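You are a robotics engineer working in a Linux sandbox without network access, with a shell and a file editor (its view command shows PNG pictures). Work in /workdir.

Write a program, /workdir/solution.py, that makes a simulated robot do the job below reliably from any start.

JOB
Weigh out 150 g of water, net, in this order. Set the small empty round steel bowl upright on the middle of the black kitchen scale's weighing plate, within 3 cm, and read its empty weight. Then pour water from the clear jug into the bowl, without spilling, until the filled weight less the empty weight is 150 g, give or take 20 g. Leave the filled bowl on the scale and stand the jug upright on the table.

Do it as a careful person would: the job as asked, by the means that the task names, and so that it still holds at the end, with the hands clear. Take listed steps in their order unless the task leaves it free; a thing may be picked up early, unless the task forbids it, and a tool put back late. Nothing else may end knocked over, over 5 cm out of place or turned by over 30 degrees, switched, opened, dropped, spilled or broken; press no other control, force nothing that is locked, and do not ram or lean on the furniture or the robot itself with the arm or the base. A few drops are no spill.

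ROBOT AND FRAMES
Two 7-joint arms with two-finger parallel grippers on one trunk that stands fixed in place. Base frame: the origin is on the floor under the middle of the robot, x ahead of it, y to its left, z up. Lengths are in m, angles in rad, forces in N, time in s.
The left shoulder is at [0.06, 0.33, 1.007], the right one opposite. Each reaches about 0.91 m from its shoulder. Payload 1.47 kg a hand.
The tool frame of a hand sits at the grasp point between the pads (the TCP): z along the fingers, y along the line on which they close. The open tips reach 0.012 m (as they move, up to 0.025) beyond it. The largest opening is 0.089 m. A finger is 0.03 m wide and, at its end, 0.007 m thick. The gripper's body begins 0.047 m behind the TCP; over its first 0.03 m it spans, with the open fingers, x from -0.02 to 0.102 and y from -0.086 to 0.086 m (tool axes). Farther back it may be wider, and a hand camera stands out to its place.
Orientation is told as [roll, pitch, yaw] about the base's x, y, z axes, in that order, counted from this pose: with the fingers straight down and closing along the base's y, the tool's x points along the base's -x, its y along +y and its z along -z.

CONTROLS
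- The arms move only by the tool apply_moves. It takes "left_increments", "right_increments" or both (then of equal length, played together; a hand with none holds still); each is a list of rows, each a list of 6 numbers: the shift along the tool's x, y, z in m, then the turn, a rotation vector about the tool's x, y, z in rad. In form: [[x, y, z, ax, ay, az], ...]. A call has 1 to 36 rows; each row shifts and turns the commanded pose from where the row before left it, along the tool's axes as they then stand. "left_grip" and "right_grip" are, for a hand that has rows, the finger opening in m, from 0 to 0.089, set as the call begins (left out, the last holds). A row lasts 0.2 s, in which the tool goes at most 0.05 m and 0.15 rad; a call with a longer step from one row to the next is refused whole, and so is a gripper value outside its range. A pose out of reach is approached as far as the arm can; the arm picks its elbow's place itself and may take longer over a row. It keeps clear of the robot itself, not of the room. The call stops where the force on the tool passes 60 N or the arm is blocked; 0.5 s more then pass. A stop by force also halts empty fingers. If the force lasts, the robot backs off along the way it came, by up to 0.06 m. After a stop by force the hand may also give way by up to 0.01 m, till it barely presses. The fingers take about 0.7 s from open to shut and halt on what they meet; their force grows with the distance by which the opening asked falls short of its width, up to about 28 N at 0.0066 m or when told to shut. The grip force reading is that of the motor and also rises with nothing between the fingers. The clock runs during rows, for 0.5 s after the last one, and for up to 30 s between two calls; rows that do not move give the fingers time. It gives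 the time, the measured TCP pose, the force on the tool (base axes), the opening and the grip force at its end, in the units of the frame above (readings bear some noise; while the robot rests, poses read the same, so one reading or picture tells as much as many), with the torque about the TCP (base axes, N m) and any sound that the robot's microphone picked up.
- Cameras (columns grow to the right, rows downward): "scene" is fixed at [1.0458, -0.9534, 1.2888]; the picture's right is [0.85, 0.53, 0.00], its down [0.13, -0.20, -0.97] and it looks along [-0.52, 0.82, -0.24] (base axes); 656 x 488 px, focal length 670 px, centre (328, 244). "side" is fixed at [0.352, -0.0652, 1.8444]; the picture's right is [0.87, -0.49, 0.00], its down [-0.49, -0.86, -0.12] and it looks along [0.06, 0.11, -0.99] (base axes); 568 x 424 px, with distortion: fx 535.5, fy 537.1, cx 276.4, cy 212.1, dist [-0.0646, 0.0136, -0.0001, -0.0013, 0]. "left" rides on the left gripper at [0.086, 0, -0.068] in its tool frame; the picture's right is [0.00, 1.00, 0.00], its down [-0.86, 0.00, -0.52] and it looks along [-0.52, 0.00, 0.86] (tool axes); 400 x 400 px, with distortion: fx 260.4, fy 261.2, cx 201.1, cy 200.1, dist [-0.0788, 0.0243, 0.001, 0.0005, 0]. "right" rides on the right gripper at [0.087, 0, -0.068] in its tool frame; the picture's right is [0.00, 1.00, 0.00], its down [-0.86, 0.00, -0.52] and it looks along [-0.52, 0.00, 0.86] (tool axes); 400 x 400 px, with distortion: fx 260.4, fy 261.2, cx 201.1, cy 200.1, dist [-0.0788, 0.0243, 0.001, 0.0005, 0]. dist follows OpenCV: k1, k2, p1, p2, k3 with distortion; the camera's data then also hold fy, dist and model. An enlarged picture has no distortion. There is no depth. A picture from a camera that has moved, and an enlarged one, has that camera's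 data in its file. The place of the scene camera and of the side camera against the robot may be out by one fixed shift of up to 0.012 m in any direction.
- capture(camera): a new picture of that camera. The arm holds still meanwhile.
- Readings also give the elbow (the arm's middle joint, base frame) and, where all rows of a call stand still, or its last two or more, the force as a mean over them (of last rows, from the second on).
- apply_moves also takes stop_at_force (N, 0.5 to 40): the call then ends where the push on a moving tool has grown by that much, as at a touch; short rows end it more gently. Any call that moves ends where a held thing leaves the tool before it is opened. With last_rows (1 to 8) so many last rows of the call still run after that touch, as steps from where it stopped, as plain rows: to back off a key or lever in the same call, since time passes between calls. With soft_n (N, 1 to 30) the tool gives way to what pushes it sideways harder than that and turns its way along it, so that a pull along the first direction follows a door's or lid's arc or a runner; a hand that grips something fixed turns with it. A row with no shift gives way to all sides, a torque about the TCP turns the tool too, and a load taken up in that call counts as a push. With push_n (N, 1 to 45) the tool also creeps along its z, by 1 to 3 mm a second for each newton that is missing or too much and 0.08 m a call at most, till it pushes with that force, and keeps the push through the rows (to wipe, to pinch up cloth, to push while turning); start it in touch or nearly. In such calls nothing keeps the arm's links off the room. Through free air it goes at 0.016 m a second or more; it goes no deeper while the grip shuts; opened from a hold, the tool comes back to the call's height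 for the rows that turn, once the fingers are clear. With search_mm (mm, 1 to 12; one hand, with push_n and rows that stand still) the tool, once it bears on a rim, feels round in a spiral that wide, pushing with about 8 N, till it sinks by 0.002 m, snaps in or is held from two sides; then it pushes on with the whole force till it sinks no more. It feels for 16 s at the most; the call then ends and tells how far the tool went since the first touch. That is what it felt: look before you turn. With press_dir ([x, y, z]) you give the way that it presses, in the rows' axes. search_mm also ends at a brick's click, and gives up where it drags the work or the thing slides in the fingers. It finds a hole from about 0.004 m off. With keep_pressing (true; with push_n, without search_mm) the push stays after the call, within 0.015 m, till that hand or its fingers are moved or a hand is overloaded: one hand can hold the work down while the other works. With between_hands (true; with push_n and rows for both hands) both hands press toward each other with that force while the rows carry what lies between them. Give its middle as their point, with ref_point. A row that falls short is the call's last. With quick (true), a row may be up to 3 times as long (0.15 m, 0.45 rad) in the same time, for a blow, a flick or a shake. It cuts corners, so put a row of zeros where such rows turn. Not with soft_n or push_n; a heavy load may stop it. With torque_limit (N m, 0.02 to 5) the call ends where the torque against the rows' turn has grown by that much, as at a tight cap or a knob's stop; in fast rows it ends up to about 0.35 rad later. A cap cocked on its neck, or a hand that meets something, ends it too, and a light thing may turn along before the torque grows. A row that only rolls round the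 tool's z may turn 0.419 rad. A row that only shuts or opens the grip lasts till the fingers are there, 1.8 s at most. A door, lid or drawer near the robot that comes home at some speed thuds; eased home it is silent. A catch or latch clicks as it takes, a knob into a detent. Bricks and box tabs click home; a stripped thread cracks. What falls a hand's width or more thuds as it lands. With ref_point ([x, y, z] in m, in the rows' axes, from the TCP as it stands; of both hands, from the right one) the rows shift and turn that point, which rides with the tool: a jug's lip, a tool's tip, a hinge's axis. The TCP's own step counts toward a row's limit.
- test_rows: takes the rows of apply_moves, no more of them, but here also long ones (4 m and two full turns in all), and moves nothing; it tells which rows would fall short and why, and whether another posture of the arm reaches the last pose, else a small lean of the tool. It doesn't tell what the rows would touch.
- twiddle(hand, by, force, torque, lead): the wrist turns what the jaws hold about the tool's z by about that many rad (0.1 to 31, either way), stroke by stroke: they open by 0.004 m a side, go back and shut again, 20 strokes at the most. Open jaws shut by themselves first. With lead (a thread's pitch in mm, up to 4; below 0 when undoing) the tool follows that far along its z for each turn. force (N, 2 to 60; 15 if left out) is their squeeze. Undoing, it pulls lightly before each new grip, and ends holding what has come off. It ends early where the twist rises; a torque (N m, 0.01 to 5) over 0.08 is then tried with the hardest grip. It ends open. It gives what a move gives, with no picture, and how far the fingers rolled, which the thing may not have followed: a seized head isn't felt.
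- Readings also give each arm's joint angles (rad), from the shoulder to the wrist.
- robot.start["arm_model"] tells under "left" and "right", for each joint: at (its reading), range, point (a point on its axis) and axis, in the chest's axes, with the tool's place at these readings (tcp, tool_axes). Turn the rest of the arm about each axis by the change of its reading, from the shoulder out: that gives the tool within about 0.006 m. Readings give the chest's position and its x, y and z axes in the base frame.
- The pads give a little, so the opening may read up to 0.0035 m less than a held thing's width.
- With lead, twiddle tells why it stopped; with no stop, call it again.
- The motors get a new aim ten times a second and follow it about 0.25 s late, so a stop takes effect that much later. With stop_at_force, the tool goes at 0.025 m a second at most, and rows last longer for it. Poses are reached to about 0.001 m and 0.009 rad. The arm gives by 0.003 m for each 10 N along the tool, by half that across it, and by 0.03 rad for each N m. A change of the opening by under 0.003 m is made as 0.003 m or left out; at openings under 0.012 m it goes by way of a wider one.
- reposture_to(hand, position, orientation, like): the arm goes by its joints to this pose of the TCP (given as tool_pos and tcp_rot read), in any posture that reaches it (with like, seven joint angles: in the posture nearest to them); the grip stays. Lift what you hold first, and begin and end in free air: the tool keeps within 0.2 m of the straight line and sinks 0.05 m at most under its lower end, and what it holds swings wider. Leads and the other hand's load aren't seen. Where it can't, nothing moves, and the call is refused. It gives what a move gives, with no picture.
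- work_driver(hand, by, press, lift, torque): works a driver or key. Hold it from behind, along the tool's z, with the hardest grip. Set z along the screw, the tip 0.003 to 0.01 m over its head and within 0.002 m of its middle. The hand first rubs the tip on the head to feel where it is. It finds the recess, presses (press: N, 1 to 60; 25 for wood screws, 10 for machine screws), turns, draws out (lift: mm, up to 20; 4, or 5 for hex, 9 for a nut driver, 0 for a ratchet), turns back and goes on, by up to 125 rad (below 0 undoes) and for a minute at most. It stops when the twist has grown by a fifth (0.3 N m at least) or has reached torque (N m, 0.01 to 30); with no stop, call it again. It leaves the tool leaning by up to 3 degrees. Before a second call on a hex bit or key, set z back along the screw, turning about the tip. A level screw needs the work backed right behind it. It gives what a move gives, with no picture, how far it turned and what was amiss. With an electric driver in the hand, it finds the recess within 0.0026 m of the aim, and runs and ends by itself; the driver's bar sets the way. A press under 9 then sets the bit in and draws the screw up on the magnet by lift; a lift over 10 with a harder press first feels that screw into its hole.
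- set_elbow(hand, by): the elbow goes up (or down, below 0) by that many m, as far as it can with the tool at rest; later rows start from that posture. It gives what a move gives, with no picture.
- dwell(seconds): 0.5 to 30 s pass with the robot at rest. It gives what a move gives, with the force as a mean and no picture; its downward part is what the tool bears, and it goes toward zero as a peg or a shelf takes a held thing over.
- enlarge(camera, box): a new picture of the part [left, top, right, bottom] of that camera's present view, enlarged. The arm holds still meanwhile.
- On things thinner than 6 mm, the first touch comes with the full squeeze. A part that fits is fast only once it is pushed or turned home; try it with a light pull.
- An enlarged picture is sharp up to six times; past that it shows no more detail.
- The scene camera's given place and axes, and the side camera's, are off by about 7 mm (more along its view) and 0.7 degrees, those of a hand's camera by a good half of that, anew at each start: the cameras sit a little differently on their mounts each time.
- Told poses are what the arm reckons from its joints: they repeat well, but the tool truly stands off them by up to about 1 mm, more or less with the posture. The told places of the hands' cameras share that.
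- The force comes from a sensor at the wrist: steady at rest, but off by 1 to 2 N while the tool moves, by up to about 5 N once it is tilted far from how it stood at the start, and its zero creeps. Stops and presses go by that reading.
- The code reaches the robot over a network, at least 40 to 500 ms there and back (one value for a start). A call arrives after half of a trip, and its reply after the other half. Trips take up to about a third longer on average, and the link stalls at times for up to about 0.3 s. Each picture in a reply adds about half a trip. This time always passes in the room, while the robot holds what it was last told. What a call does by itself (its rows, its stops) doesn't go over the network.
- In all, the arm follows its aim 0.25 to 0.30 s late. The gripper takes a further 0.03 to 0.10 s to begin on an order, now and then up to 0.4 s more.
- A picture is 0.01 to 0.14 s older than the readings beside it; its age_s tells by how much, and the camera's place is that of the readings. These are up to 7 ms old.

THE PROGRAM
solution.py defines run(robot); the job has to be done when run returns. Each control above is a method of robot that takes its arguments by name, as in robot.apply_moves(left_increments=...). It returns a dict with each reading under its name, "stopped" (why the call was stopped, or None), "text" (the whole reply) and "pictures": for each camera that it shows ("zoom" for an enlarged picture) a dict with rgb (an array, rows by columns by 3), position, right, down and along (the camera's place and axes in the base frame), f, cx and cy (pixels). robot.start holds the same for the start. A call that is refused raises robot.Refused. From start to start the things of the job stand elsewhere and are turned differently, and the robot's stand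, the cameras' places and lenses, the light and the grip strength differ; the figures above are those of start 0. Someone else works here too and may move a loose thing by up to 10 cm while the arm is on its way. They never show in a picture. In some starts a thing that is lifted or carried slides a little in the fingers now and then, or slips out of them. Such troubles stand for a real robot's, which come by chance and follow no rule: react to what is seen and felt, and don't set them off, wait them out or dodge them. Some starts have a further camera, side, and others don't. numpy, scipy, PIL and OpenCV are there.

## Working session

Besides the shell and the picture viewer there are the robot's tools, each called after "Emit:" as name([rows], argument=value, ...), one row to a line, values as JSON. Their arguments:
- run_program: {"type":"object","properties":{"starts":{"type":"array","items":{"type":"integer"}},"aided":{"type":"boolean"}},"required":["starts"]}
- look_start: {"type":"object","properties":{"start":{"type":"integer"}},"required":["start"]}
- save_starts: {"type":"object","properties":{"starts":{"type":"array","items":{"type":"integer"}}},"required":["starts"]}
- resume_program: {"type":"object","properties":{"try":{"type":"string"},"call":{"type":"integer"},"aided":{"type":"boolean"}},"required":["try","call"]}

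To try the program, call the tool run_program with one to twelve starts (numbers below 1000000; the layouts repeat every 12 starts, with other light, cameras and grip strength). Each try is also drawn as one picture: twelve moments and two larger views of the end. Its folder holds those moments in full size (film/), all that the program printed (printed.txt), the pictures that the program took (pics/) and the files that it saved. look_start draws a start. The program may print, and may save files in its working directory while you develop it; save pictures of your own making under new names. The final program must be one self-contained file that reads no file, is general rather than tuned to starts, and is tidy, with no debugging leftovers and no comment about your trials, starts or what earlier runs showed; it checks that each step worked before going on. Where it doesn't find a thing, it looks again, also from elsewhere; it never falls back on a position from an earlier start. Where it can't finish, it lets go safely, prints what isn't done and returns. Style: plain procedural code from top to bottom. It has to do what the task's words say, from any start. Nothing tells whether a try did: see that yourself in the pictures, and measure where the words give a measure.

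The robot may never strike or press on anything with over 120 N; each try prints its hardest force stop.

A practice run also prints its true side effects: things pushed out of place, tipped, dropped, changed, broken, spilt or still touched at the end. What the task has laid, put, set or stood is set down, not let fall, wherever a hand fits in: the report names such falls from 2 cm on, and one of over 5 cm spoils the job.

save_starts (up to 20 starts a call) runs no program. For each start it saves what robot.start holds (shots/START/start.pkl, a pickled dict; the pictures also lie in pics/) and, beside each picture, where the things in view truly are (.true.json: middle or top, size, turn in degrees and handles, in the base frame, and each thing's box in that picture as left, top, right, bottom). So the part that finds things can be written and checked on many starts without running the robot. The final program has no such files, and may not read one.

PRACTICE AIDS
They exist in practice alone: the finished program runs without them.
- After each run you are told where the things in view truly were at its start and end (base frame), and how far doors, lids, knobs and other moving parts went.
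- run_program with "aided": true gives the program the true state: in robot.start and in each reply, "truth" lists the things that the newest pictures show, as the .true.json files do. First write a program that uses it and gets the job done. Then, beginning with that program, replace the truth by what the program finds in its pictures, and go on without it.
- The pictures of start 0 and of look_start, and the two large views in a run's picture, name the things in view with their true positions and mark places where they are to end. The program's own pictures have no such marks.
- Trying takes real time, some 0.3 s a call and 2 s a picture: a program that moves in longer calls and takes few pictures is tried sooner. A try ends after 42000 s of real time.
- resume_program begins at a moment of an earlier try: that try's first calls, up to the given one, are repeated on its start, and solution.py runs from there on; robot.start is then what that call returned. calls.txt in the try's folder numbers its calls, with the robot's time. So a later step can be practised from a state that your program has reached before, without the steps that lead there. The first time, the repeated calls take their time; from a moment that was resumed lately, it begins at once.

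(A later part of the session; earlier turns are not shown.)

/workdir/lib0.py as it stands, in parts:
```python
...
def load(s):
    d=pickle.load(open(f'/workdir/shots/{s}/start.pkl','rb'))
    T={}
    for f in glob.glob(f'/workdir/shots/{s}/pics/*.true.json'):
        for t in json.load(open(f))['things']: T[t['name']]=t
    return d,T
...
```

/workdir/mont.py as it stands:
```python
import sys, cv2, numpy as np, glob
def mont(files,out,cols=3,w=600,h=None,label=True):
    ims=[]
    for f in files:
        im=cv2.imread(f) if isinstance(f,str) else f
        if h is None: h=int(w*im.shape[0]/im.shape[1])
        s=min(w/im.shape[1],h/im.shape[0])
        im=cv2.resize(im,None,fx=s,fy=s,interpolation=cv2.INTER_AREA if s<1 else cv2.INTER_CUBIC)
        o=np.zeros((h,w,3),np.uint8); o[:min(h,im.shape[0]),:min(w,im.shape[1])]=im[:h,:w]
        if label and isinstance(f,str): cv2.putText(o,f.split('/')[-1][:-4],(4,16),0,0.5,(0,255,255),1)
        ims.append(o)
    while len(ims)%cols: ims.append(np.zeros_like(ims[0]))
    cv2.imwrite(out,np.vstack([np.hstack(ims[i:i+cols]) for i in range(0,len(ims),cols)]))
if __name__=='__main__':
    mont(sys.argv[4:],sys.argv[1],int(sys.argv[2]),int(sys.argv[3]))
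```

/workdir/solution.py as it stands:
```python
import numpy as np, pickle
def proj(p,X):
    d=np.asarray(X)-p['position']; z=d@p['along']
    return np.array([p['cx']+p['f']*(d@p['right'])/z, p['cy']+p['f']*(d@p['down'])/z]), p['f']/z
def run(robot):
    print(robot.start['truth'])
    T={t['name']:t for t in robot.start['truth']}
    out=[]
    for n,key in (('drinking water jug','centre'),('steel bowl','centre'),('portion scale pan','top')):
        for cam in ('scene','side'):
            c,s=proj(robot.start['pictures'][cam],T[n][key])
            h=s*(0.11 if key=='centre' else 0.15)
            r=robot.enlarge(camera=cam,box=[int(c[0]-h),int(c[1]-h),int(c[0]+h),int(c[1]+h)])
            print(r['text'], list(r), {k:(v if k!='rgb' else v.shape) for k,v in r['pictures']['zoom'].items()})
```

View /workdir/v/a.png

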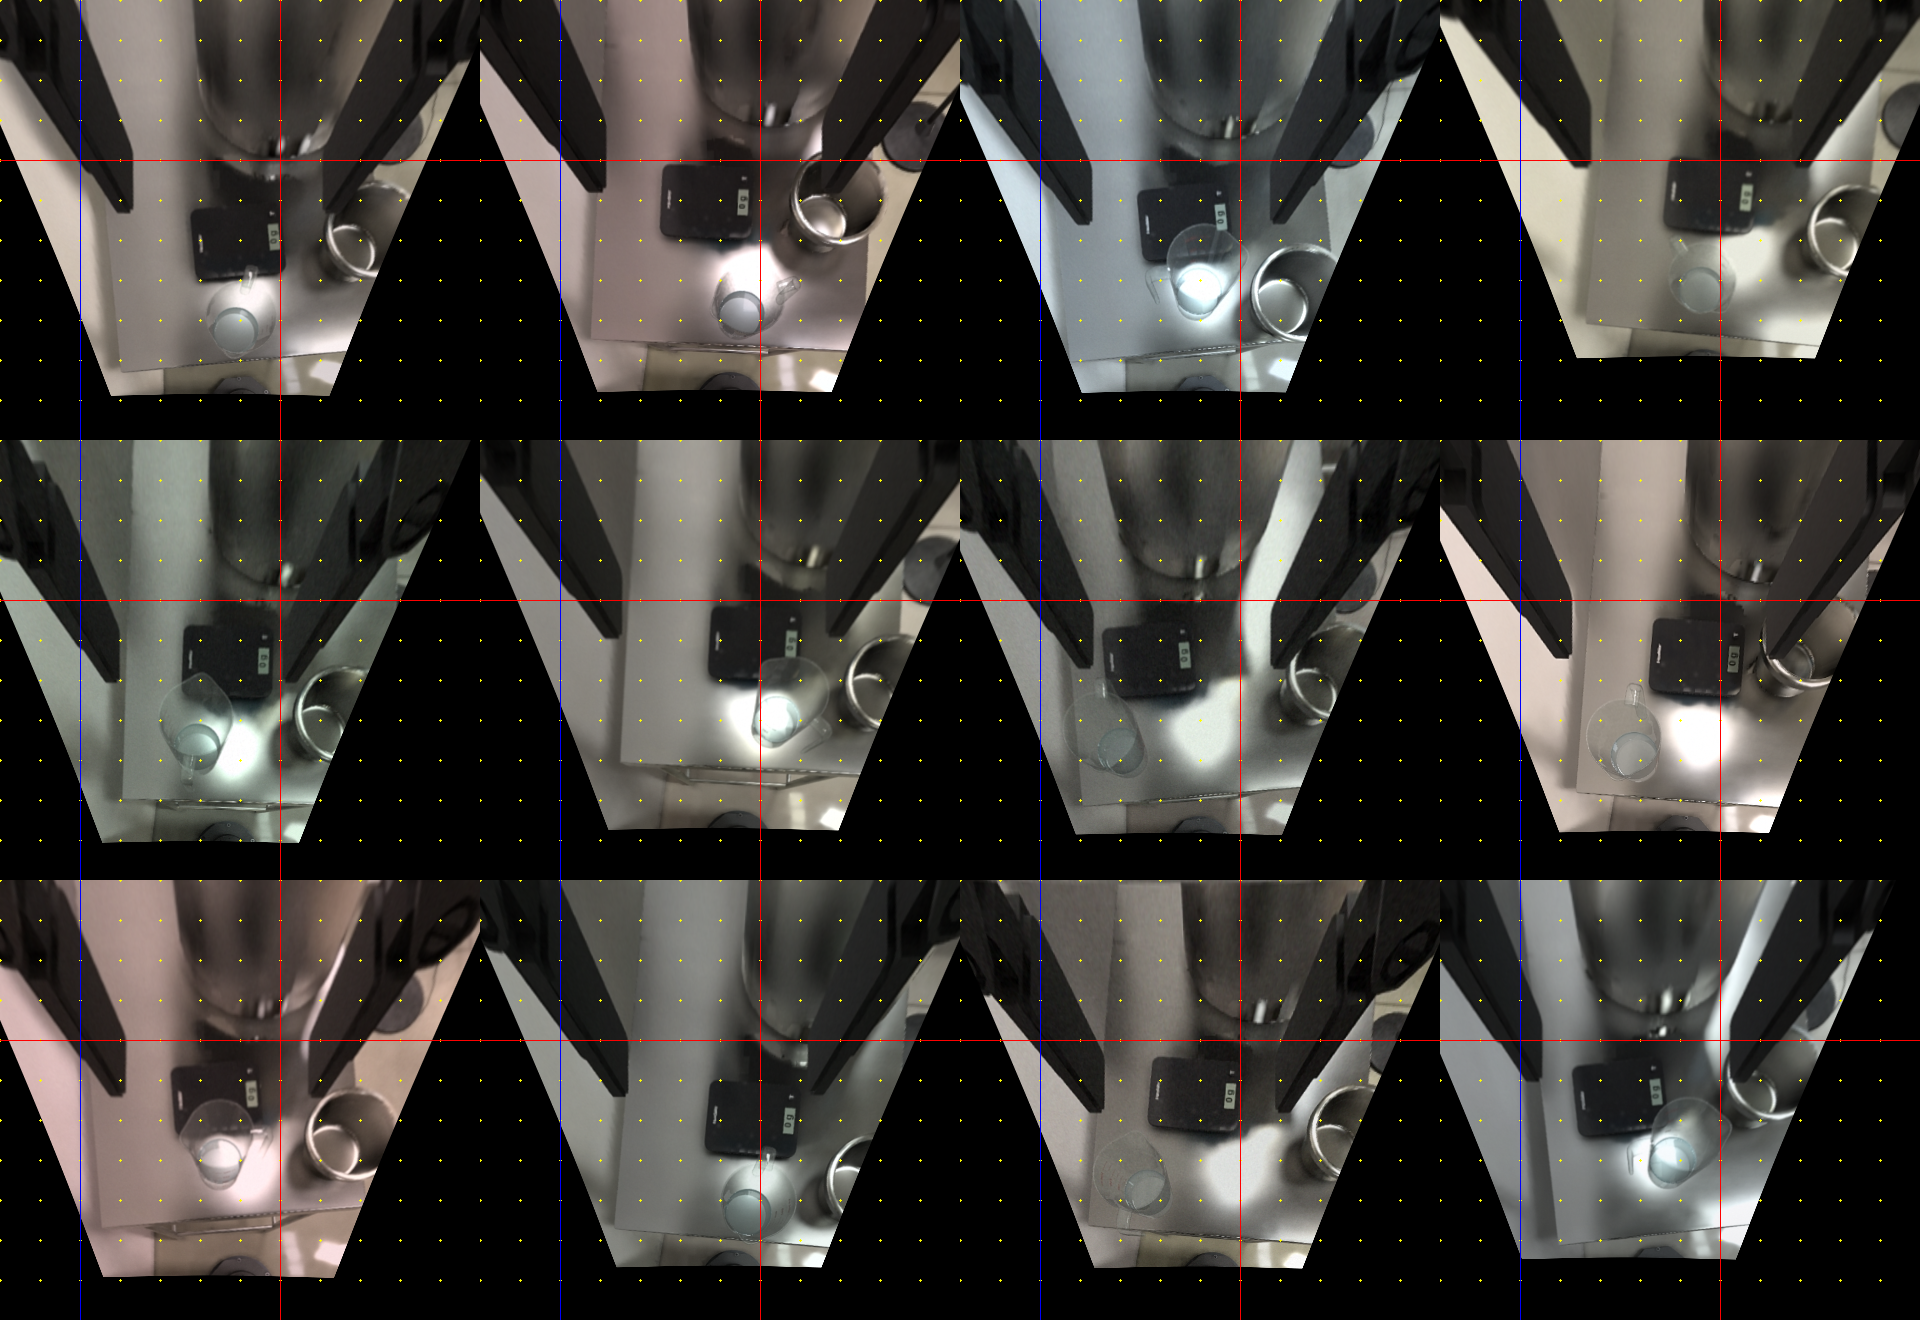

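```bash
cd /workdir
cat > base.py <<'E'
import numpy as np, pickle
from scipy.spatial.transform import Rotation as Rot
DOWN=np.diag([-1.,1.,-1.]); UP=np.array([0,0,1.])
S={}
def rot(axis,a): return Rot.from_euler(axis,a).as_matrix()
def note(r):
    S.update({k:v for k,v in r.items() if k not in('pictures',)}); return r
def pose(h): return np.array(S[h+'_tool_pos']), Rot.from_euler('xyz',S[h+'_tcp_rot']).as_matrix()@DOWN
def rows_through(h,poses,v,w):
    p,R=pose(h); rows=[]
    for q,Q in poses:
        rv=Rot.from_matrix(R.T@Q).as_rotvec()
        n=max(1,int(np.ceil(max(np.linalg.norm(q-p)/(v*.2),np.linalg.norm(rv)/(w*.2)))))
        d=(q-p)/n
        for i in range(n):
            rows.append([*(R.T@d),*(rv/n)]); R=R@Rot.from_rotvec(rv/n).as_matrix()
        p=q
    return np.array(rows).tolist()
def go(robot,h,poses,v=.2,w=.7,grip=None,still=0,tag='',**kw):
    rows=rows_through(h,poses,v,w)+[[0]*6]*still
    if grip is not None: kw[h+'_grip']=grip
    for i in range(0,len(rows),36):
        r=note(robot.apply_moves(**{h+'_increments':rows[i:i+36]},**kw))
        if r['stopped']: break
    p,R=pose(h)
    e=(np.round((p-poses[-1][0])*1000,1),np.round(np.degrees(Rot.from_matrix(R@poses[-1][1].T).as_rotvec()),2)) if poses else ''
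    print(tag,h,'t',r['clock'],'err',*e,'F',r[h+'_ft_force'],'T',r[h+'_ft_torque'],'gap',r[h+'_finger_gap'],r[h+'_grasp_force'],'q',r[h+'_joint angles'],'elb',r[h+'_elbow'],r['stopped'] or '',list(r.get('pictures',[])) or '')
    return r
def project(p,X):
    d=np.asarray(X,float)-p['position']; z=d@p['along']
    x=(d@p['right'])/z; y=(d@p['down'])/z
    if 'dist' in p:
        k1,k2,p1,p2,k3=p['dist']; r2=x*x+y*y; g=1+k1*r2+k2*r2*r2+k3*r2**3
        x,y=x*g+2*p1*x*y+p2*(r2+2*x*x), y*g+p1*(r2+2*y*y)+2*p2*x*y
    return np.stack([p['cx']+p['f']*x,p['cy']+p.get('fy',p['f'])*y],-1)
def camera(robot,name):
    p=dict(robot.start['pictures'][name])
    if name in('left','right'):
        p0=np.array(robot.start[name+'_tool_pos']); R0=Rot.from_euler('xyz',robot.start[name+'_tcp_rot']).as_matrix()@DOWN
        q,Q=pose(name); M=Q@R0.T
        p['position']=q+M@(p['position']-p0)
        for k in('right','down','along'): p[k]=M@p[k]
    return p
def zoom(robot,name,X,half):
    p=camera(robot,name); c=project(p,X); h=half*p['f']/((X-p['position'])@p['along']); H,W=p['rgb'].shape[:2]
    box=np.clip([c[0]-h,c[1]-h,c[0]+h,c[1]+h],0,[W,H,W,H]).astype(int).tolist()
    return robot.enlarge(camera=name,box=box)
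def truth(r): return {t['name']:t for t in r.get('truth',[])}
def unit(a): return np.array([np.cos(a),np.sin(a),0])
def aim(target,az,el,dist,roll=0):
    "hand pose whose camera looks at target, heading az, el below the horizon"
    R=rot('z',az)@rot('y',el-np.radians(58.8))@DOWN
    along=R@np.array([-.518,0,.855]); R=Rot.from_rotvec(along*roll).as_matrix()@R
    return target-along*dist-R@np.array([.087,0,-.069]),R
E
cat > exp1.py <<'E'
def run(robot):
    note(robot.start); T=truth(robot.start); D=np.radians
    bowl=np.array(T['steel bowl']['centre']); z0,zr=T['steel bowl']['foot_top_z']; bowl[2]=z0
    pan=np.array(T['portion scale pan']['top'])
    sh=np.array([.06,-.33,1.007])
    az=np.arctan2(*(bowl-sh)[1::-1]); az2=np.arctan2(*(pan-sh)[1::-1])
    def G(c,a): return c-unit(a)*.081+UP*(.081-.008), rot('z',a+np.pi/2)@rot('x',-D(12))@DOWN
    g,R=G(bowl,az); print(R[:,2],unit(az))
    r=go(robot,'left',[(np.array([.3,.28,1.2]),rot('z',D(90))@DOWN)]); print(r['text'])
    go(robot,'right',[(g-R[:,2]*.08,R)],grip=.06)
    go(robot,'right',[(g,R)],v=.08)
    go(robot,'right',[],grip=0,still=1,tag='shut')
    go(robot,'right',[(g+UP*.04,R)],v=.08,still=3,tag='lift')
    print(truth(zoom(robot,'scene',g,.15))['steel bowl'])
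    g2,R2=G(pan,az2)
    go(robot,'right',[(g+UP*.17,R),(g2+UP*.15,R2),(g2+UP*.02,R2)],v=.12,still=3,tag='over')
    print(truth(zoom(robot,'scene',g2,.15))['steel bowl'])
    r=go(robot,'right',[(g2-UP*.01,R2)],v=.02,stop_at_force=3,tag='down'); print(r['text'])
    go(robot,'right',[],grip=.05,still=1,tag='open')
    go(robot,'right',[(g2-R2[:,2]*.15,R2)],v=.12)
    print(truth(zoom(robot,'scene',pan,.15))['steel bowl'])
    disp=pan+rot('z',D(T['portion scale pan']['yaw']))@np.array([0,-.105,0])
    go(robot,'right',[aim(disp,D(55),D(40),.40)])
    zoom(robot,'right',disp,.05); robot.capture(camera='right')
    J=T['drinking water jug']; a=D(J['yaw'])+np.pi; s=unit(a)
    base=np.array([*J['centre'][:2],z0])+s*.0125
    a=(a+D(35))%(2*np.pi)-D(35)
    GJ=np.array([-.086,0,.118]); RJ=rot('y',D(0))@DOWN; LIP=np.array([.074,0,.145])
    def H(base,a,th=0,ref=np.zeros(3)):
        M=rot('z',a)@rot('y',th); return base+M@(GJ-ref), M@RJ
    g,R=H(base,a)
    go(robot,'left',[(g+UP*.2,rot('z',(a+D(90))/2)@DOWN),(g+UP*.07,R)],grip=.06)
    robot.capture(camera='left')
    go(robot,'left',[(g,R)],v=.06)
    go(robot,'left',[],grip=0,still=1,tag='shut')
    go(robot,'left',[H(base+UP*.03,a)],v=.04,still=3,tag='lift')
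    robot.capture(camera='left')
    for i in range(3):
        print(truth(zoom(robot,'scene',g,.15)).get('drinking water jug'))
        r=robot.dwell(seconds=5); print(r['left_ft_force'],r['left_ft_torque'])
E
cat base.py exp1.py > solution.py
```

```text
(no output)
```

Emit:
run_program(starts=[3], aided=true)

```text
start 3: the program ran to its end; ended at 42 s after 29 calls; force stops 0; side effects: clean jug is still touched; picture: runs/004_start3/film.png
truly, at the start (base frame, m): steel bowl middle [0.581, -0.273, 0.857], turned -166.0 degrees; portion scale pan top [0.701, 0.043, 0.834], turned -6.0 degrees; drinking water jug middle [0.476, 0.057, 0.889], turned 34.0 degrees
truly, at the end (base frame, m): steel bowl middle [0.581, -0.273, 0.857], turned -166.0 degrees; portion scale pan top [0.701, 0.043, 0.834], turned -6.0 degrees; drinking water jug middle [0.482, 0.061, 0.901], turned 34.0 degrees; portion scale middle [0.7, 0.025, 0.825], turned -6.0 degrees; portion scale tare button middle [0.746, -0.066, 0.835], slid to -0.0 (shut 0.0, open 0.002)
truly, parts that move: portion scale tare button slides from 0 (shut) to 2 (open) mm: -0 at the start, -0 to -0 on the way, -0 at the end
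.447, 2.19, -1.518, 2.693, -3.065]
right_elbow: [0.3159, -0.468, 0.9411]
right hand out of reach, approached as far as the arm can: row 1 (row 1: joint 7 at its end (1 is at the shoulder); short by 0.004 m and 0.017 rad)
right joints allow a turn about the tool's z of: [6.109, 0.0]
chest position: [0.0001, -0.0002, 1.0072]
chest axes: [[1.0, 0.0, 0.0], [0.0, 1.0, 0.0], [0.0, 0.0, 1.0]]
open right t 14.6 err F [0.0, -0.1, 0.0] T [0.02, 0.0, 0.03] gap 0.0504 0.1 q [2.569, -1.955, -0.447, 2.19, -1.518, 2.693, -3.065] elb [0.3159, -0.468, 0.9411]  
 right t 15.3 err [-167.3 -259.5  -32.6] [  1.78   3.16 -49.65] F [0.1, -0.2, -0.1] T [0.02, 0.02, 0.02] gap 0.0504 0.0 q [2.569, -1.955, -0.447, 2.19, -1.518, 2.693, -3.065] elb [0.3159, -0.468, 0.9411]  
{'name': 'steel bowl', 'centre': [0.581, -0.273, 0.857], 'size': [0.18, 0.18, 0.081], 'yaw': -166.0, 'tilt': 0, 'foot_top_z': [0.816, 0.897]}
 right t 16.2 err [-137.6  -46.2  -32.6] [-19.06  -0.32  13.68] F [0.0, -0.1, -0.1] T [0.02, 0.01, 0.03] gap 0.0504 0.1 q [2.569, -1.955, -0.447, 2.19, -1.518, 2.693, -3.065] elb [0.3159, -0.468, 0.9411]  
 left t 20.1 err [0.4 1.  0. ] [-0.1   0.14 -0.1 ] F [0.0, -0.1, 0.2] T [0.02, 0.01, -0.01] gap 0.06 0.0 q [0.059, 0.201, 0.431, 1.707, -0.084, 1.255, 1.101] elb [0.164, 0.302, 1.2849]  
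 left t 22.0 err [-0.2 -0.4 -0.5] [ 0.   -0.21 -0.28] F [0.4, -0.1, 0.7] T [0.02, 0.06, 0.0] gap 0.06 0.0 q [0.072, 0.246, 0.419, 1.857, -0.117, 1.058, 1.124] elb [0.1761, 0.2999, 1.2789]  
shut left t 23.4 err F [0.2, -0.2, 0.5] T [0.24, 0.09, 0.02] gap 0.022 27.8 q [0.072, 0.246, 0.417, 1.857, -0.117, 1.058, 1.131] elb [0.1761, 0.3, 1.2801]  
lift left t 25.4 err [-0.1  0.1  0.3] [0.03 0.16 0.12] F [0.8, 0.4, -1.2] T [-0.02, 0.05, -0.01] gap 0.022 28.3 q [0.072, 0.222, 0.419, 1.794, -0.098, 1.147, 1.115] elb [0.1691, 0.301, 1.282]  
{'name': 'drinking water jug', 'centre': [0.482, 0.061, 0.902], 'size': [0.173, 0.12, 0.145], 'yaw': 34.0, 'tilt': 14, 'foot_top_z': [0.811, 0.992], 'handles': [[0.545, 0.104, 0.927]]}
[0.6, 0.3, -0.9] [-0.03, 0.04, -0.01]
{'name': 'drinking water jug', 'centre': [0.482, 0.061, 0.902], 'size': [0.173, 0.12, 0.145], 'yaw': 34.0, 'tilt': 13, 'foot_top_z': [0.811, 0.992], 'handles': [[0.545, 0.104, 0.927]]}
[0.9, 0.4, -1.0] [-0.03, 0.08, -0.01]
{'name': 'drinking water jug', 'centre': [0.482, 0.061, 0.901], 'size': [0.173, 0.12, 0.145], 'yaw': 34.0, 'tilt': 13, 'foot_top_z': [0.811, 0.992], 'handles': [[0.545, 0.104, 0.927]]}
[0.6, 0.2, -1.2] [-0.02, 0.04, 0.0]
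```

```bash
cd /workdir; cut -c1-330 runs/004_start3/printed.txt | head -50; ls runs/004_start3/pics | grep png; python3 mont.py v/a.png 3 560 $(ls runs/004_start3/pics/*.png | tail -5 | head -3)
```

```text
[ 0.20667846  0.02261165 -0.9781476 ] [0.99406847 0.10875605 0.        ]
 left t 3.0 err [-0.2  0.1 -0.6] [-0.11 -0.23  0.18] F [0.0, 0.1, -0.7] T [-0.04, 0.02, 0.0] gap 0.0888 0.0 q [-0.007, -0.66, 0.108, 1.927, 0.07, 1.869, -1.468] elb [-0.079, 0.323, 1.2701]  
clock: 3.0
left_tool_pos: [0.2998, 0.2801, 1.1994]
left_tcp_rot: [-0.004, 0.002, 1.574]
left_ft_force: [0.0, 0.1, -0.7]
left_ft_torque: [-0.04, 0.02, 0.0]
left_finger_gap: 0.0888
left_grasp_force: 0.0
left_joint angles: [-0.007, -0.66, 0.108, 1.927, 0.07, 1.869, -1.468]
left_elbow: [-0.079, 0.323, 1.2701]
right_tool_pos: [0.305, -0.2457, 1.1687]
right_tcp_rot: [0.002, 0.0, 0.0]
right_ft_force: [-0.5, -0.1, -0.3]
right_ft_torque: [0.01, -0.07, 0.0]
right_finger_gap: 0.0888
right_grasp_force: 0.0
right_joint angles: [1.157, -0.775, -0.421, 2.009, -0.302, 1.85, -2.379]
right_elbow: [0.0112, -0.495, 1.25]
left joints allow a turn about the tool's z of: [3.316, -5.934]
chest position: [-0.0, -0.0001, 1.0072]
chest axes: [[1.0, 0.0, 0.0001], [0.0, 1.0, -0.0001], [-0.0001, 0.0001, 1.0]]
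 right t 6.4 err [-47.9   9.1  54.7] [  2.24   2.79 -25.65] F [0.2, 0.1, 0.0] T [-0.02, 0.04, 0.02] gap 0.06 0.1 q [2.543, -1.943, -0.463, 2.19, -1.503, 2.672, -3.065] elb [0.3128, -0.474, 0.9442]  
 right t 8.0 err [-64.9   8.3 131.9] [  2.35   2.66 -25.71] F [0.2, -0.2, -0.2] T [0.03, 0.04, 0.02] gap 0.06 0.1 q [2.543, -1.944, -0.464, 2.192, -1.503, 2.67, -3.063] elb [0.3128, -0.474, 0.9442]  
shut right t 9.3 err F [0.1, -0.3, -0.1] T [0.04, 0.01, 0.02] gap 0.0 22.3 q [2.543, -1.944, -0.464, 2.194, -1.503, 2.67, -3.063] elb [0.3128, -0.474, 0.9442]  
lift right t 10.1 err [-64.9   8.4  91.9] [  2.35   2.66 -25.71] F [0.2, -0.2, -0.1] T [0.03, 0.03, 0.02] gap 0.0 22.1 q [2.543, -1.944, -0.464, 2.192, -1.503, 2.67, -3.063] elb [0.3128, -0.474, 0.9442]  
{'name': 'steel bowl', 'centre': [0.581, -0.273, 0.857], 'size': [0.18, 0.18, 0.081], 'yaw': -166.0, 'tilt': 0, 'foot_top_z': [0.816, 0.897]}
over right t 11.0 err [-195.4 -275.7   93.9] [  1.78   3.16 -49.65] F [0.1, -0.3, -0.3] T [0.04, 0.02, 0.03] gap 0.0 22.2 q [2.543, -1.944, -0.464, 2.192, -1.503, 2.67, -3.063] elb [0.3128, -0.474, 0.9442]  
{'name': 'steel bowl', 'centre': [0.581, -0.273, 0.857], 'size': [0.18, 0.18, 0.081], 'yaw': -166.0, 'tilt': 0, 'foot_top_z': [0.816, 0.897]}
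down right t 13.4 err [-194.3 -275.2  124.1] [  1.78   3.16 -49.65] F [-0.1, -0.2, -0.1] T [0.03, 0.0, 0.03] gap 0.0 22.2 q [2.569, -1.955, -0.447, 2.19, -1.518, 2.693, -3.065] elb [0.3159, -0.468, 0.9411]  
clock: 13.4
left_tool_pos: [0.2999, 0.2797, 1.1999]
left_tcp_rot: [-0.004, 0.004, 1.573]
left_ft_force: [0.0, 0.2, 0.0]
left_ft_torque: [-0.04, 0.01, 0.0]
left_finger_gap: 0.0888
left_grasp_force: 0.1
left_joint angles: [-0.007, -0.66, 0.106, 1.925, 0.073, 1.871, -1.468]
left_elbow: [-0.0781, 0.324, 1.271]
right_tool_pos: [0.4367, -0.2729, 1.0211]
right_tcp_rot: [-0.159, -0.035, 1.23]
right_ft_force: [-0.1, -0.2, -0.1]
right_ft_torque: [0.03, 0.0, 0.03]
right_finger_gap: 0.0
right_grasp_force: 22.2
right_joint angles: [2.569, -1.955, -0.447, 2.19, -1.518, 2.693, -3.065]
right_elbow: [0.3159, -0.468, 0.9411]
right hand out of reach, approached as far as the arm can: row 1 (row 1: joint 7 at its end (1 is at the shoulder); short by 0.004 m and 0.017 rad)
right joints allow a turn about the tool's z of: [6.109, 0.0]
chest position: [0.0001, -0.0002, 1.0072]
000_left.png
000_right.png
000_scene.png
000_side.png
007_zoom.png
009_zoom.png
016_zoom.png
018_zoom.png
019_right.png
022_left.png
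027_left.png
028_zoom.png
031_zoom.png
034_zoom.png
```

View /workdir/v/a.png

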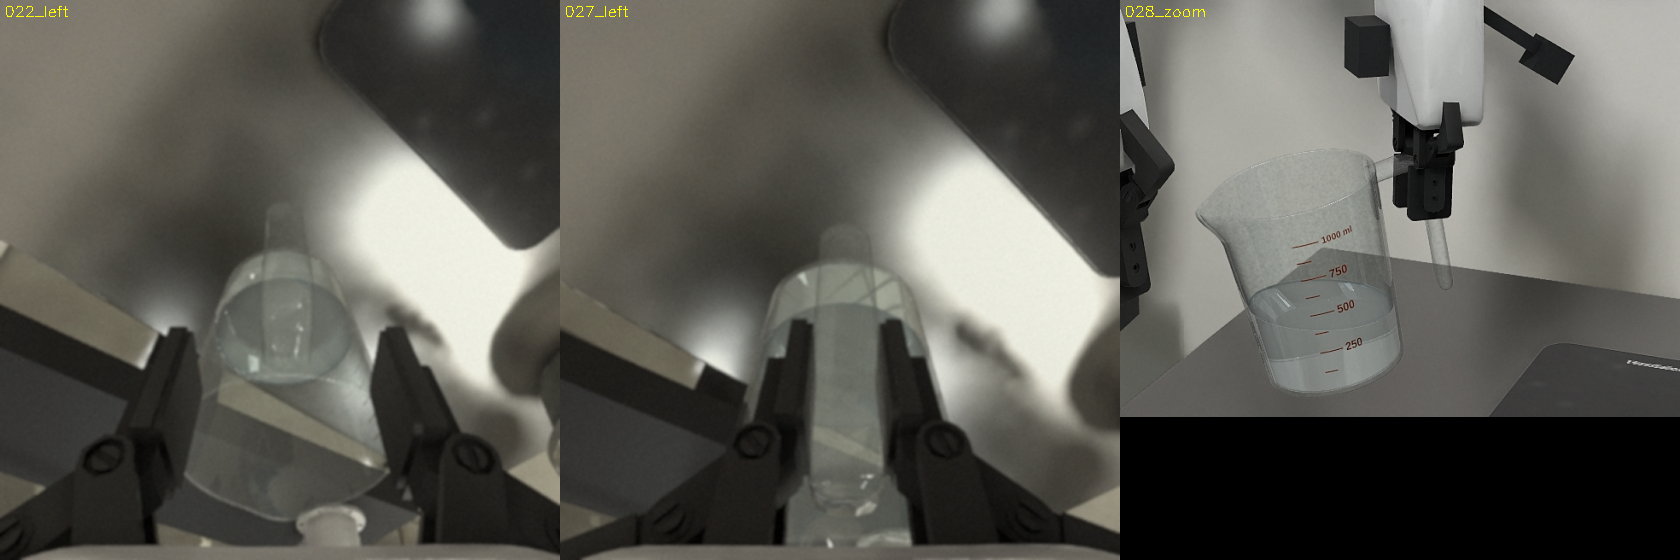

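```bash
cd /workdir; cat > exp2.py <<'E'
def run(robot):
    note(robot.start); T=truth(robot.start); D=np.radians
    z0,zr=T['steel bowl']['foot_top_z']
    J=T['drinking water jug']
    first=True
    for gx,gz,al in [(-.08,.151,0),(-.082,.143,0),(-.084,.135,0),(-.084,.127,0),(-.09,.135,45),(-.095,.12,45),(-.1,.11,60)]:
        a=D(J['yaw'])+np.pi; s=unit(a)
        base=np.array([*J['centre'][:2],z0])+s*.0125
        a=(a+D(35))%(2*np.pi)-D(35)
        GJ=np.array([gx,0,gz]); RJ=rot('y',-D(al))@DOWN
        def H(base,a,th=0,ref=np.zeros(3)):
            M=rot('z',a)@rot('y',th); return base+M@(GJ-ref), M@RJ
        g,R=H(base,a)
        print('=====',gx,gz,al)
        go(robot,'right',[(g+UP*.05,R)],grip=.06)
        go(robot,'right',[(g,R)],v=.06)
        go(robot,'right',[],grip=0,still=1,tag='shut')
        go(robot,'right',[H(base+UP*.02,a)],v=.04,still=3,tag='lift')
        r=robot.dwell(seconds=3); print(r['right_ft_force'],r['right_ft_torque'])
        print(truth(zoom(robot,'scene',g-UP*.03,.12)).get('drinking water jug'))
        go(robot,'right',[H(base,a)],v=.04,tag='down')
        go(robot,'right',[],grip=0.06,still=3,tag='open')
        J=truth(robot.capture(camera='scene'))['drinking water jug']
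E
cat base.py exp2.py > solution.py; sed -i "s/^    first=True/    go(robot,'left',[(np.array([.3,.28,1.25]),DOWN)])/" solution.py
```

```text
(no output)
```

Emit:
run_program(starts=[5], aided=true)

```text
start 5: the program ran to its end; ended at 108 s after 64 calls; force stops 0; side effects: none; picture: runs/005_start5/film.png
truly, at the start (base frame, m): steel bowl middle [0.541, -0.253, 0.859], turned 85.0 degrees; portion scale pan top [0.679, 0.041, 0.837], turned -3.0 degrees; drinking water jug middle [0.469, -0.031, 0.891], turned -134.0 degrees
truly, at the end (base frame, m): steel bowl middle [0.541, -0.253, 0.859], turned 85.0 degrees; portion scale pan top [0.679, 0.041, 0.837], turned -3.0 degrees; drinking water jug middle [0.468, -0.034, 0.891], turned -133.0 degrees; portion scale middle [0.678, 0.023, 0.828], turned -3.0 degrees; portion scale tare button middle [0.728, -0.066, 0.838], slid to -0.0 (shut 0.0, open 0.002)
truly, parts that move: portion scale tare button slides from 0 (shut) to 2 (open) mm: -0 at the start, -0 to -0 on the way, -0 at the end
0.4  0.5] [-0.07 -0.21 -0.19] F [0.0, 0.4, 0.4] T [-0.11, 0.05, -0.04] gap 0.0596 0.0 q [1.496, -0.74, -1.192, 2.731, -1.606, 0.243, -2.267] elb [0.0949, -0.517, 1.236]  
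shut right t 81.7 err F [0.3, 0.4, 0.6] T [-0.08, 0.19, -0.08] gap 0.0216 28.0 q [1.496, -0.742, -1.192, 2.731, -1.606, 0.243, -2.269] elb [0.0949, -0.517, 1.236]  
lift right t 84.6 err [ 0.2  0.3 -0.3] [-0.08  0.36 -0.19] F [0.1, 0.1, -4.5] T [-0.42, 0.38, -0.03] gap 0.022 27.9 q [1.463, -0.805, -1.117, 2.74, -1.426, 0.311, -2.419] elb [0.086, -0.5292, 1.2269]  
[-0.1, 0.2, -4.4] [-0.44, 0.38, -0.04]
{'name': 'drinking water jug', 'centre': [0.468, -0.036, 0.91], 'size': [0.173, 0.12, 0.145], 'yaw': -134.0, 'tilt': 1, 'foot_top_z': [0.836, 0.983], 'handles': [[0.413, -0.093, 0.918]]}
down right t 90.1 err [0.  0.  0.8] [ 0.23 -0.22  0.41] F [-0.5, 0.3, -2.1] T [-0.32, 0.24, -0.04] gap 0.0216 27.6 q [1.485, -0.728, -1.197, 2.731, -1.593, 0.215, -2.29] elb [0.093, -0.514, 1.2391]  
open right t 92.0 err F [-0.5, 0.7, 0.8] T [-0.17, 0.02, -0.1] gap 0.0604 0.1 q [1.487, -0.728, -1.201, 2.73, -1.599, 0.211, -2.288] elb [0.094, -0.514, 1.2381]  
===== -0.1 0.11 60
 right t 94.4 err [ 0.7  0.2 -1. ] [-0.07 -0.06 -0.17] F [-0.5, 0.8, 1.1] T [-0.21, 0.07, -0.15] gap 0.0604 0.0 q [1.478, -0.983, -1.248, 2.747, -2.136, 0.244, -1.939] elb [0.088, -0.5679, 1.1828]  
 right t 96.2 err [-0.7  0.4  0. ] [-0.11 -0.1  -0.15] F [-0.3, 0.3, 0.9] T [-0.16, 0.08, -0.08] gap 0.0604 0.0 q [1.597, -1.093, -1.449, 2.766, -2.41, 0.356, -1.84] elb [0.1189, -0.586, 1.148]  
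shut right t 98.1 err F [-0.3, 0.3, 1.0] T [-0.07, 0.25, -0.11] gap 0.0216 27.6 q [1.595, -1.091, -1.449, 2.766, -2.409, 0.356, -1.84] elb [0.1189, -0.586, 1.148]  
lift right t 100.2 err [0.1 0.1 0. ] [-0.22  0.37 -0.11] F [-0.3, 0.9, -4.4] T [-0.53, 0.38, -0.12] gap 0.0216 27.3 q [1.552, -1.031, -1.363, 2.754, -2.297, 0.298, -1.866] elb [0.1071, -0.577, 1.1669]  
[-0.3, 0.7, -4.5] [-0.51, 0.38, -0.11]
{'name': 'drinking water jug', 'centre': [0.469, -0.035, 0.91], 'size': [0.173, 0.12, 0.145], 'yaw': -133.0, 'tilt': 1, 'foot_top_z': [0.837, 0.984], 'handles': [[0.414, -0.094, 0.918]]}
down right t 106.2 err [0.2 0.4 0.2] [ 0.34 -0.2   0.48] F [-0.3, 1.0, -1.9] T [-0.49, 0.36, -0.02] gap 0.0216 28.1 q [1.6, -1.087, -1.459, 2.756, -2.431, 0.335, -1.827] elb [0.1201, -0.585, 1.1479]  
open right t 107.7 err F [0.0, 0.9, 0.9] T [-0.2, 0.1, -0.1] gap 0.0604 0.0 q [1.602, -1.103, -1.464, 2.759, -2.421, 0.344, -1.848] elb [0.1199, -0.5869, 1.1438]
```

```bash
cd /workdir; grep -E "^(=|shut|lift|\[|\{)" runs/005_start5/printed.txt | sed -E "s/ q \[.*//; s/'size.*'yaw'/yaw/; s/err.*F \[/F [/; s/.*'centre'//" ; python3 mont.py v/a.png 4 480 $(ls runs/005_start5/pics/*zoom.png)
```

```text
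===== -0.08 0.151 0
shut right t 7.6 F [0.6, 0.4, 0.3] T [-0.06, 0.07, -0.03] gap 0.022 27.7
lift right t 9.6 F [-0.3, -0.5, -4.8] T [-0.16, 0.19, 0.0] gap 0.022 27.8
[-0.1, -0.5, -4.7] [-0.17, 0.22, 0.0]
: [0.463, -0.036, 0.902], yaw: -134.0, 'tilt': 7, 'foot_top_z': [0.819, 0.986], 'handles': [[0.409, -0.093, 0.92]]}
===== -0.082 0.143 0
shut right t 22.1 F [-0.7, 0.0, 0.5] T [-0.14, -0.19, 0.03] gap 0.022 27.8
lift right t 24.1 F [-0.2, 0.2, -3.8] T [-0.21, 0.13, 0.0] gap 0.022 27.4
[-0.2, 0.2, -3.5] [-0.19, 0.08, -0.01]
: [0.463, -0.039, 0.9], yaw: -134.0, 'tilt': 9, 'foot_top_z': [0.815, 0.985], 'handles': [[0.408, -0.095, 0.92]]}
===== -0.084 0.135 0
shut right t 36.3 F [0.4, 0.7, 0.3] T [0.01, 0.04, 0.01] gap 0.022 28.3
lift right t 38.3 F [-0.2, -0.6, -1.8] T [0.02, -0.02, -0.02] gap 0.022 28.1
[0.3, -0.1, -3.0] [0.05, -0.03, -0.02]
: [0.465, -0.038, 0.9], yaw: -134.0, 'tilt': 9, 'foot_top_z': [0.815, 0.985], 'handles': [[0.41, -0.094, 0.919]]}
===== -0.084 0.127 0
shut right t 50.8 F [-0.3, -1.0, 0.3] T [0.1, -0.07, 0.02] gap 0.022 27.9
lift right t 52.8 F [-0.7, -1.2, -3.1] T [-0.05, 0.11, -0.01] gap 0.022 28.0
[-0.8, -1.0, -3.0] [-0.1, 0.11, -0.01]
: [0.465, -0.038, 0.9], yaw: -134.0, 'tilt': 9, 'foot_top_z': [0.815, 0.986], 'handles': [[0.41, -0.094, 0.92]]}
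===== -0.09 0.135 45
shut right t 65.9 F [-1.1, -0.7, 0.8] T [-0.17, 0.12, -0.04] gap 0.022 27.9
lift right t 67.9 F [-0.3, 0.3, -4.0] T [-0.47, 0.36, -0.07] gap 0.022 27.9
[-0.3, 0.2, -4.1] [-0.45, 0.37, -0.06]
: [0.468, -0.034, 0.911], yaw: -134.0, 'tilt': 0, 'foot_top_z': [0.838, 0.984], 'handles': [[0.412, -0.092, 0.918]]}
===== -0.095 0.12 45
shut right t 81.7 F [0.3, 0.4, 0.6] T [-0.08, 0.19, -0.08] gap 0.0216 28.0
lift right t 84.6 F [0.1, 0.1, -4.5] T [-0.42, 0.38, -0.03] gap 0.022 27.9
[-0.1, 0.2, -4.4] [-0.44, 0.38, -0.04]
: [0.468, -0.036, 0.91], yaw: -134.0, 'tilt': 1, 'foot_top_z': [0.836, 0.983], 'handles': [[0.413, -0.093, 0.918]]}
===== -0.1 0.11 60
shut right t 98.1 F [-0.3, 0.3, 1.0] T [-0.07, 0.25, -0.11] gap 0.0216 27.6
lift right t 100.2 F [-0.3, 0.9, -4.4] T [-0.53, 0.38, -0.12] gap 0.0216 27.3
[-0.3, 0.7, -4.5] [-0.51, 0.38, -0.11]
: [0.469, -0.035, 0.91], yaw: -133.0, 'tilt': 1, 'foot_top_z': [0.837, 0.984], 'handles': [[0.414, -0.094, 0.918]]}
```

View /workdir/v/a.png

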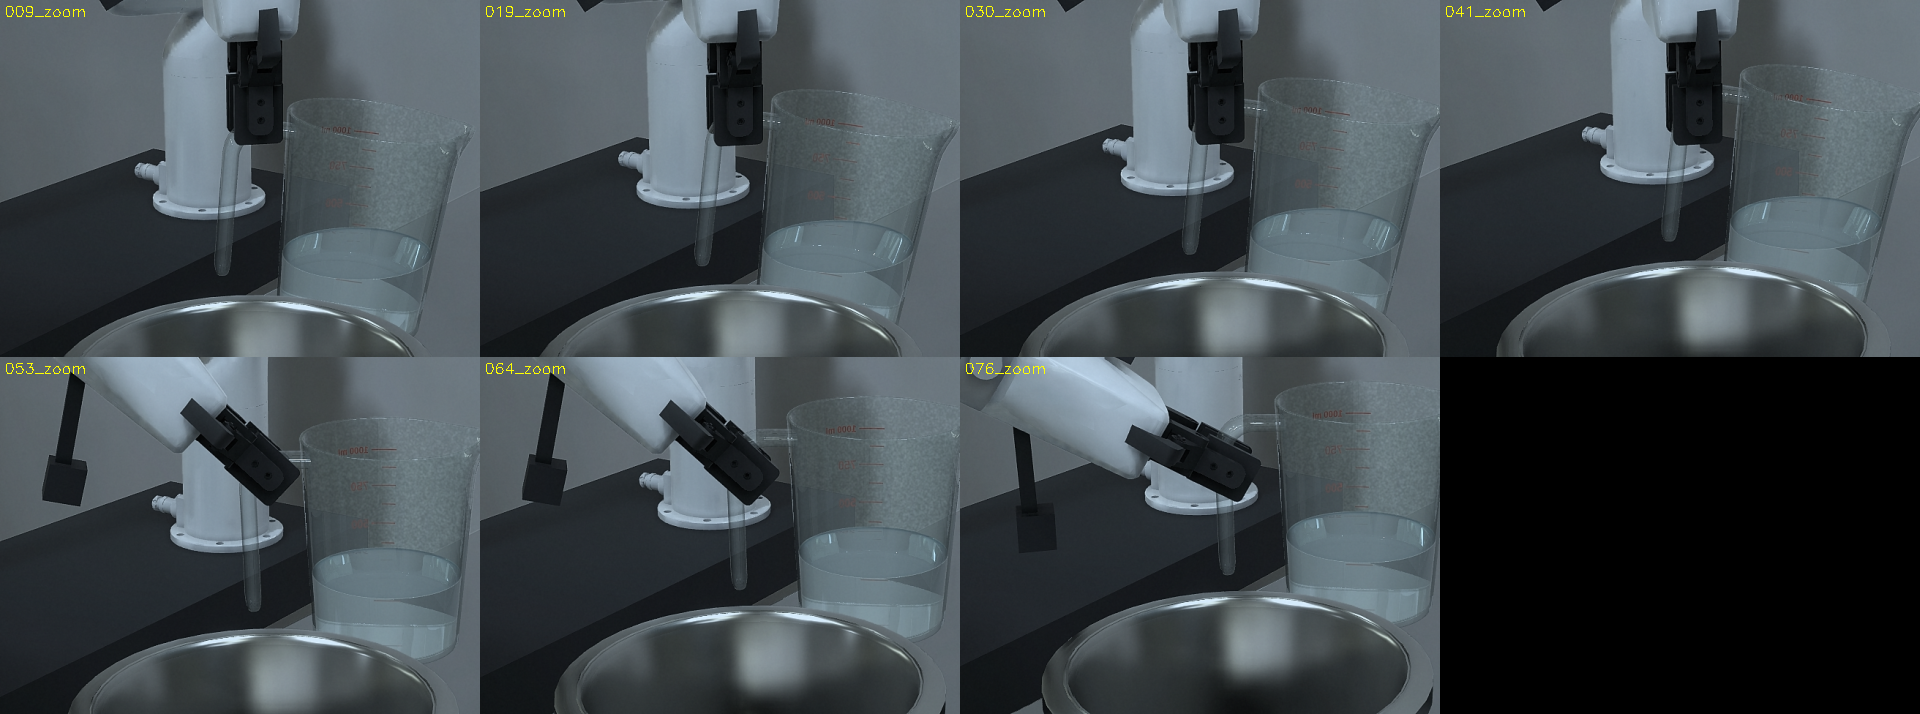

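```bash
cd /workdir; cat > exp2.py <<'E'
def run(robot):
    note(robot.start); T=truth(robot.start); D=np.radians
    z0,zr=T['steel bowl']['foot_top_z']
    J=T['drinking water jug']
    go(robot,'left',[(np.array([.3,.28,1.25]),DOWN)])
    for gx,gz,al in CASES:
        a=D(J['yaw'])+np.pi; s=unit(a); n=np.cross(UP,s)
        base=np.array([*J['centre'][:2],z0])+s*.0125
        a=(a+D(35))%(2*np.pi)-D(35)
        GJ=np.array([gx,0,gz]); RJ=rot('y',-D(al))@DOWN
        def H(base,a,th=0,ref=np.zeros(3)):
            M=rot('z',a)@rot('y',th); return base+M@(GJ-ref), M@RJ
        g,R=H(base,a)
        go(robot,'right',[(g+UP*.05,R),(g,R)],grip=.05,v=.1)
        r0=robot.dwell(seconds=.5)
        def ft():
            r=robot.dwell(seconds=1); return 'Fz %.1f Ty %.2f'%(r['right_ft_force'][2]-r0['right_ft_force'][2],(np.array(r['right_ft_torque'])-r0['right_ft_torque'])@n)
        go(robot,'right',[],grip=0,still=1,tag='shut')
        go(robot,'right',[H(base+UP*.015,a)],v=.04,tag='lift')
        o=[ft()]
        o.append(truth(robot.capture(camera='scene'))['drinking water jug']['tilt'])
        go(robot,'right',[H(base,a)],v=.04,tag='down')
        for th in (4,7):
            go(robot,'right',[H(g,a,D(th),GJ)],w=.1); o.append(ft())
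        go(robot,'right',[],grip=0.05,still=3,tag='open')
        print('=====',gx,gz,al,o)
        J=truth(robot.capture(camera='scene'))['drinking water jug']
CASES=[(-.088,.125,0),(-.093,.125,0),(-.098,.125,0),(-.093,.11,0),(-.088,.135,0),(-.078,.148,0),(-.078,.138,0),(-.094,.12,15),(-.099,.12,15),(-.088,.135,15),(-.094,.12,30),(-.099,.12,30),(-.088,.135,30),(-.09,.135,45),(-.095,.12,45),(-.1,.12,45),(-.1,.11,60)]
E
cat base.py exp2.py > solution.py; sed -i 's/^    print(tag,h/    if tag=="never": print(tag,h/' solution.py
```

```text
(no output)
```

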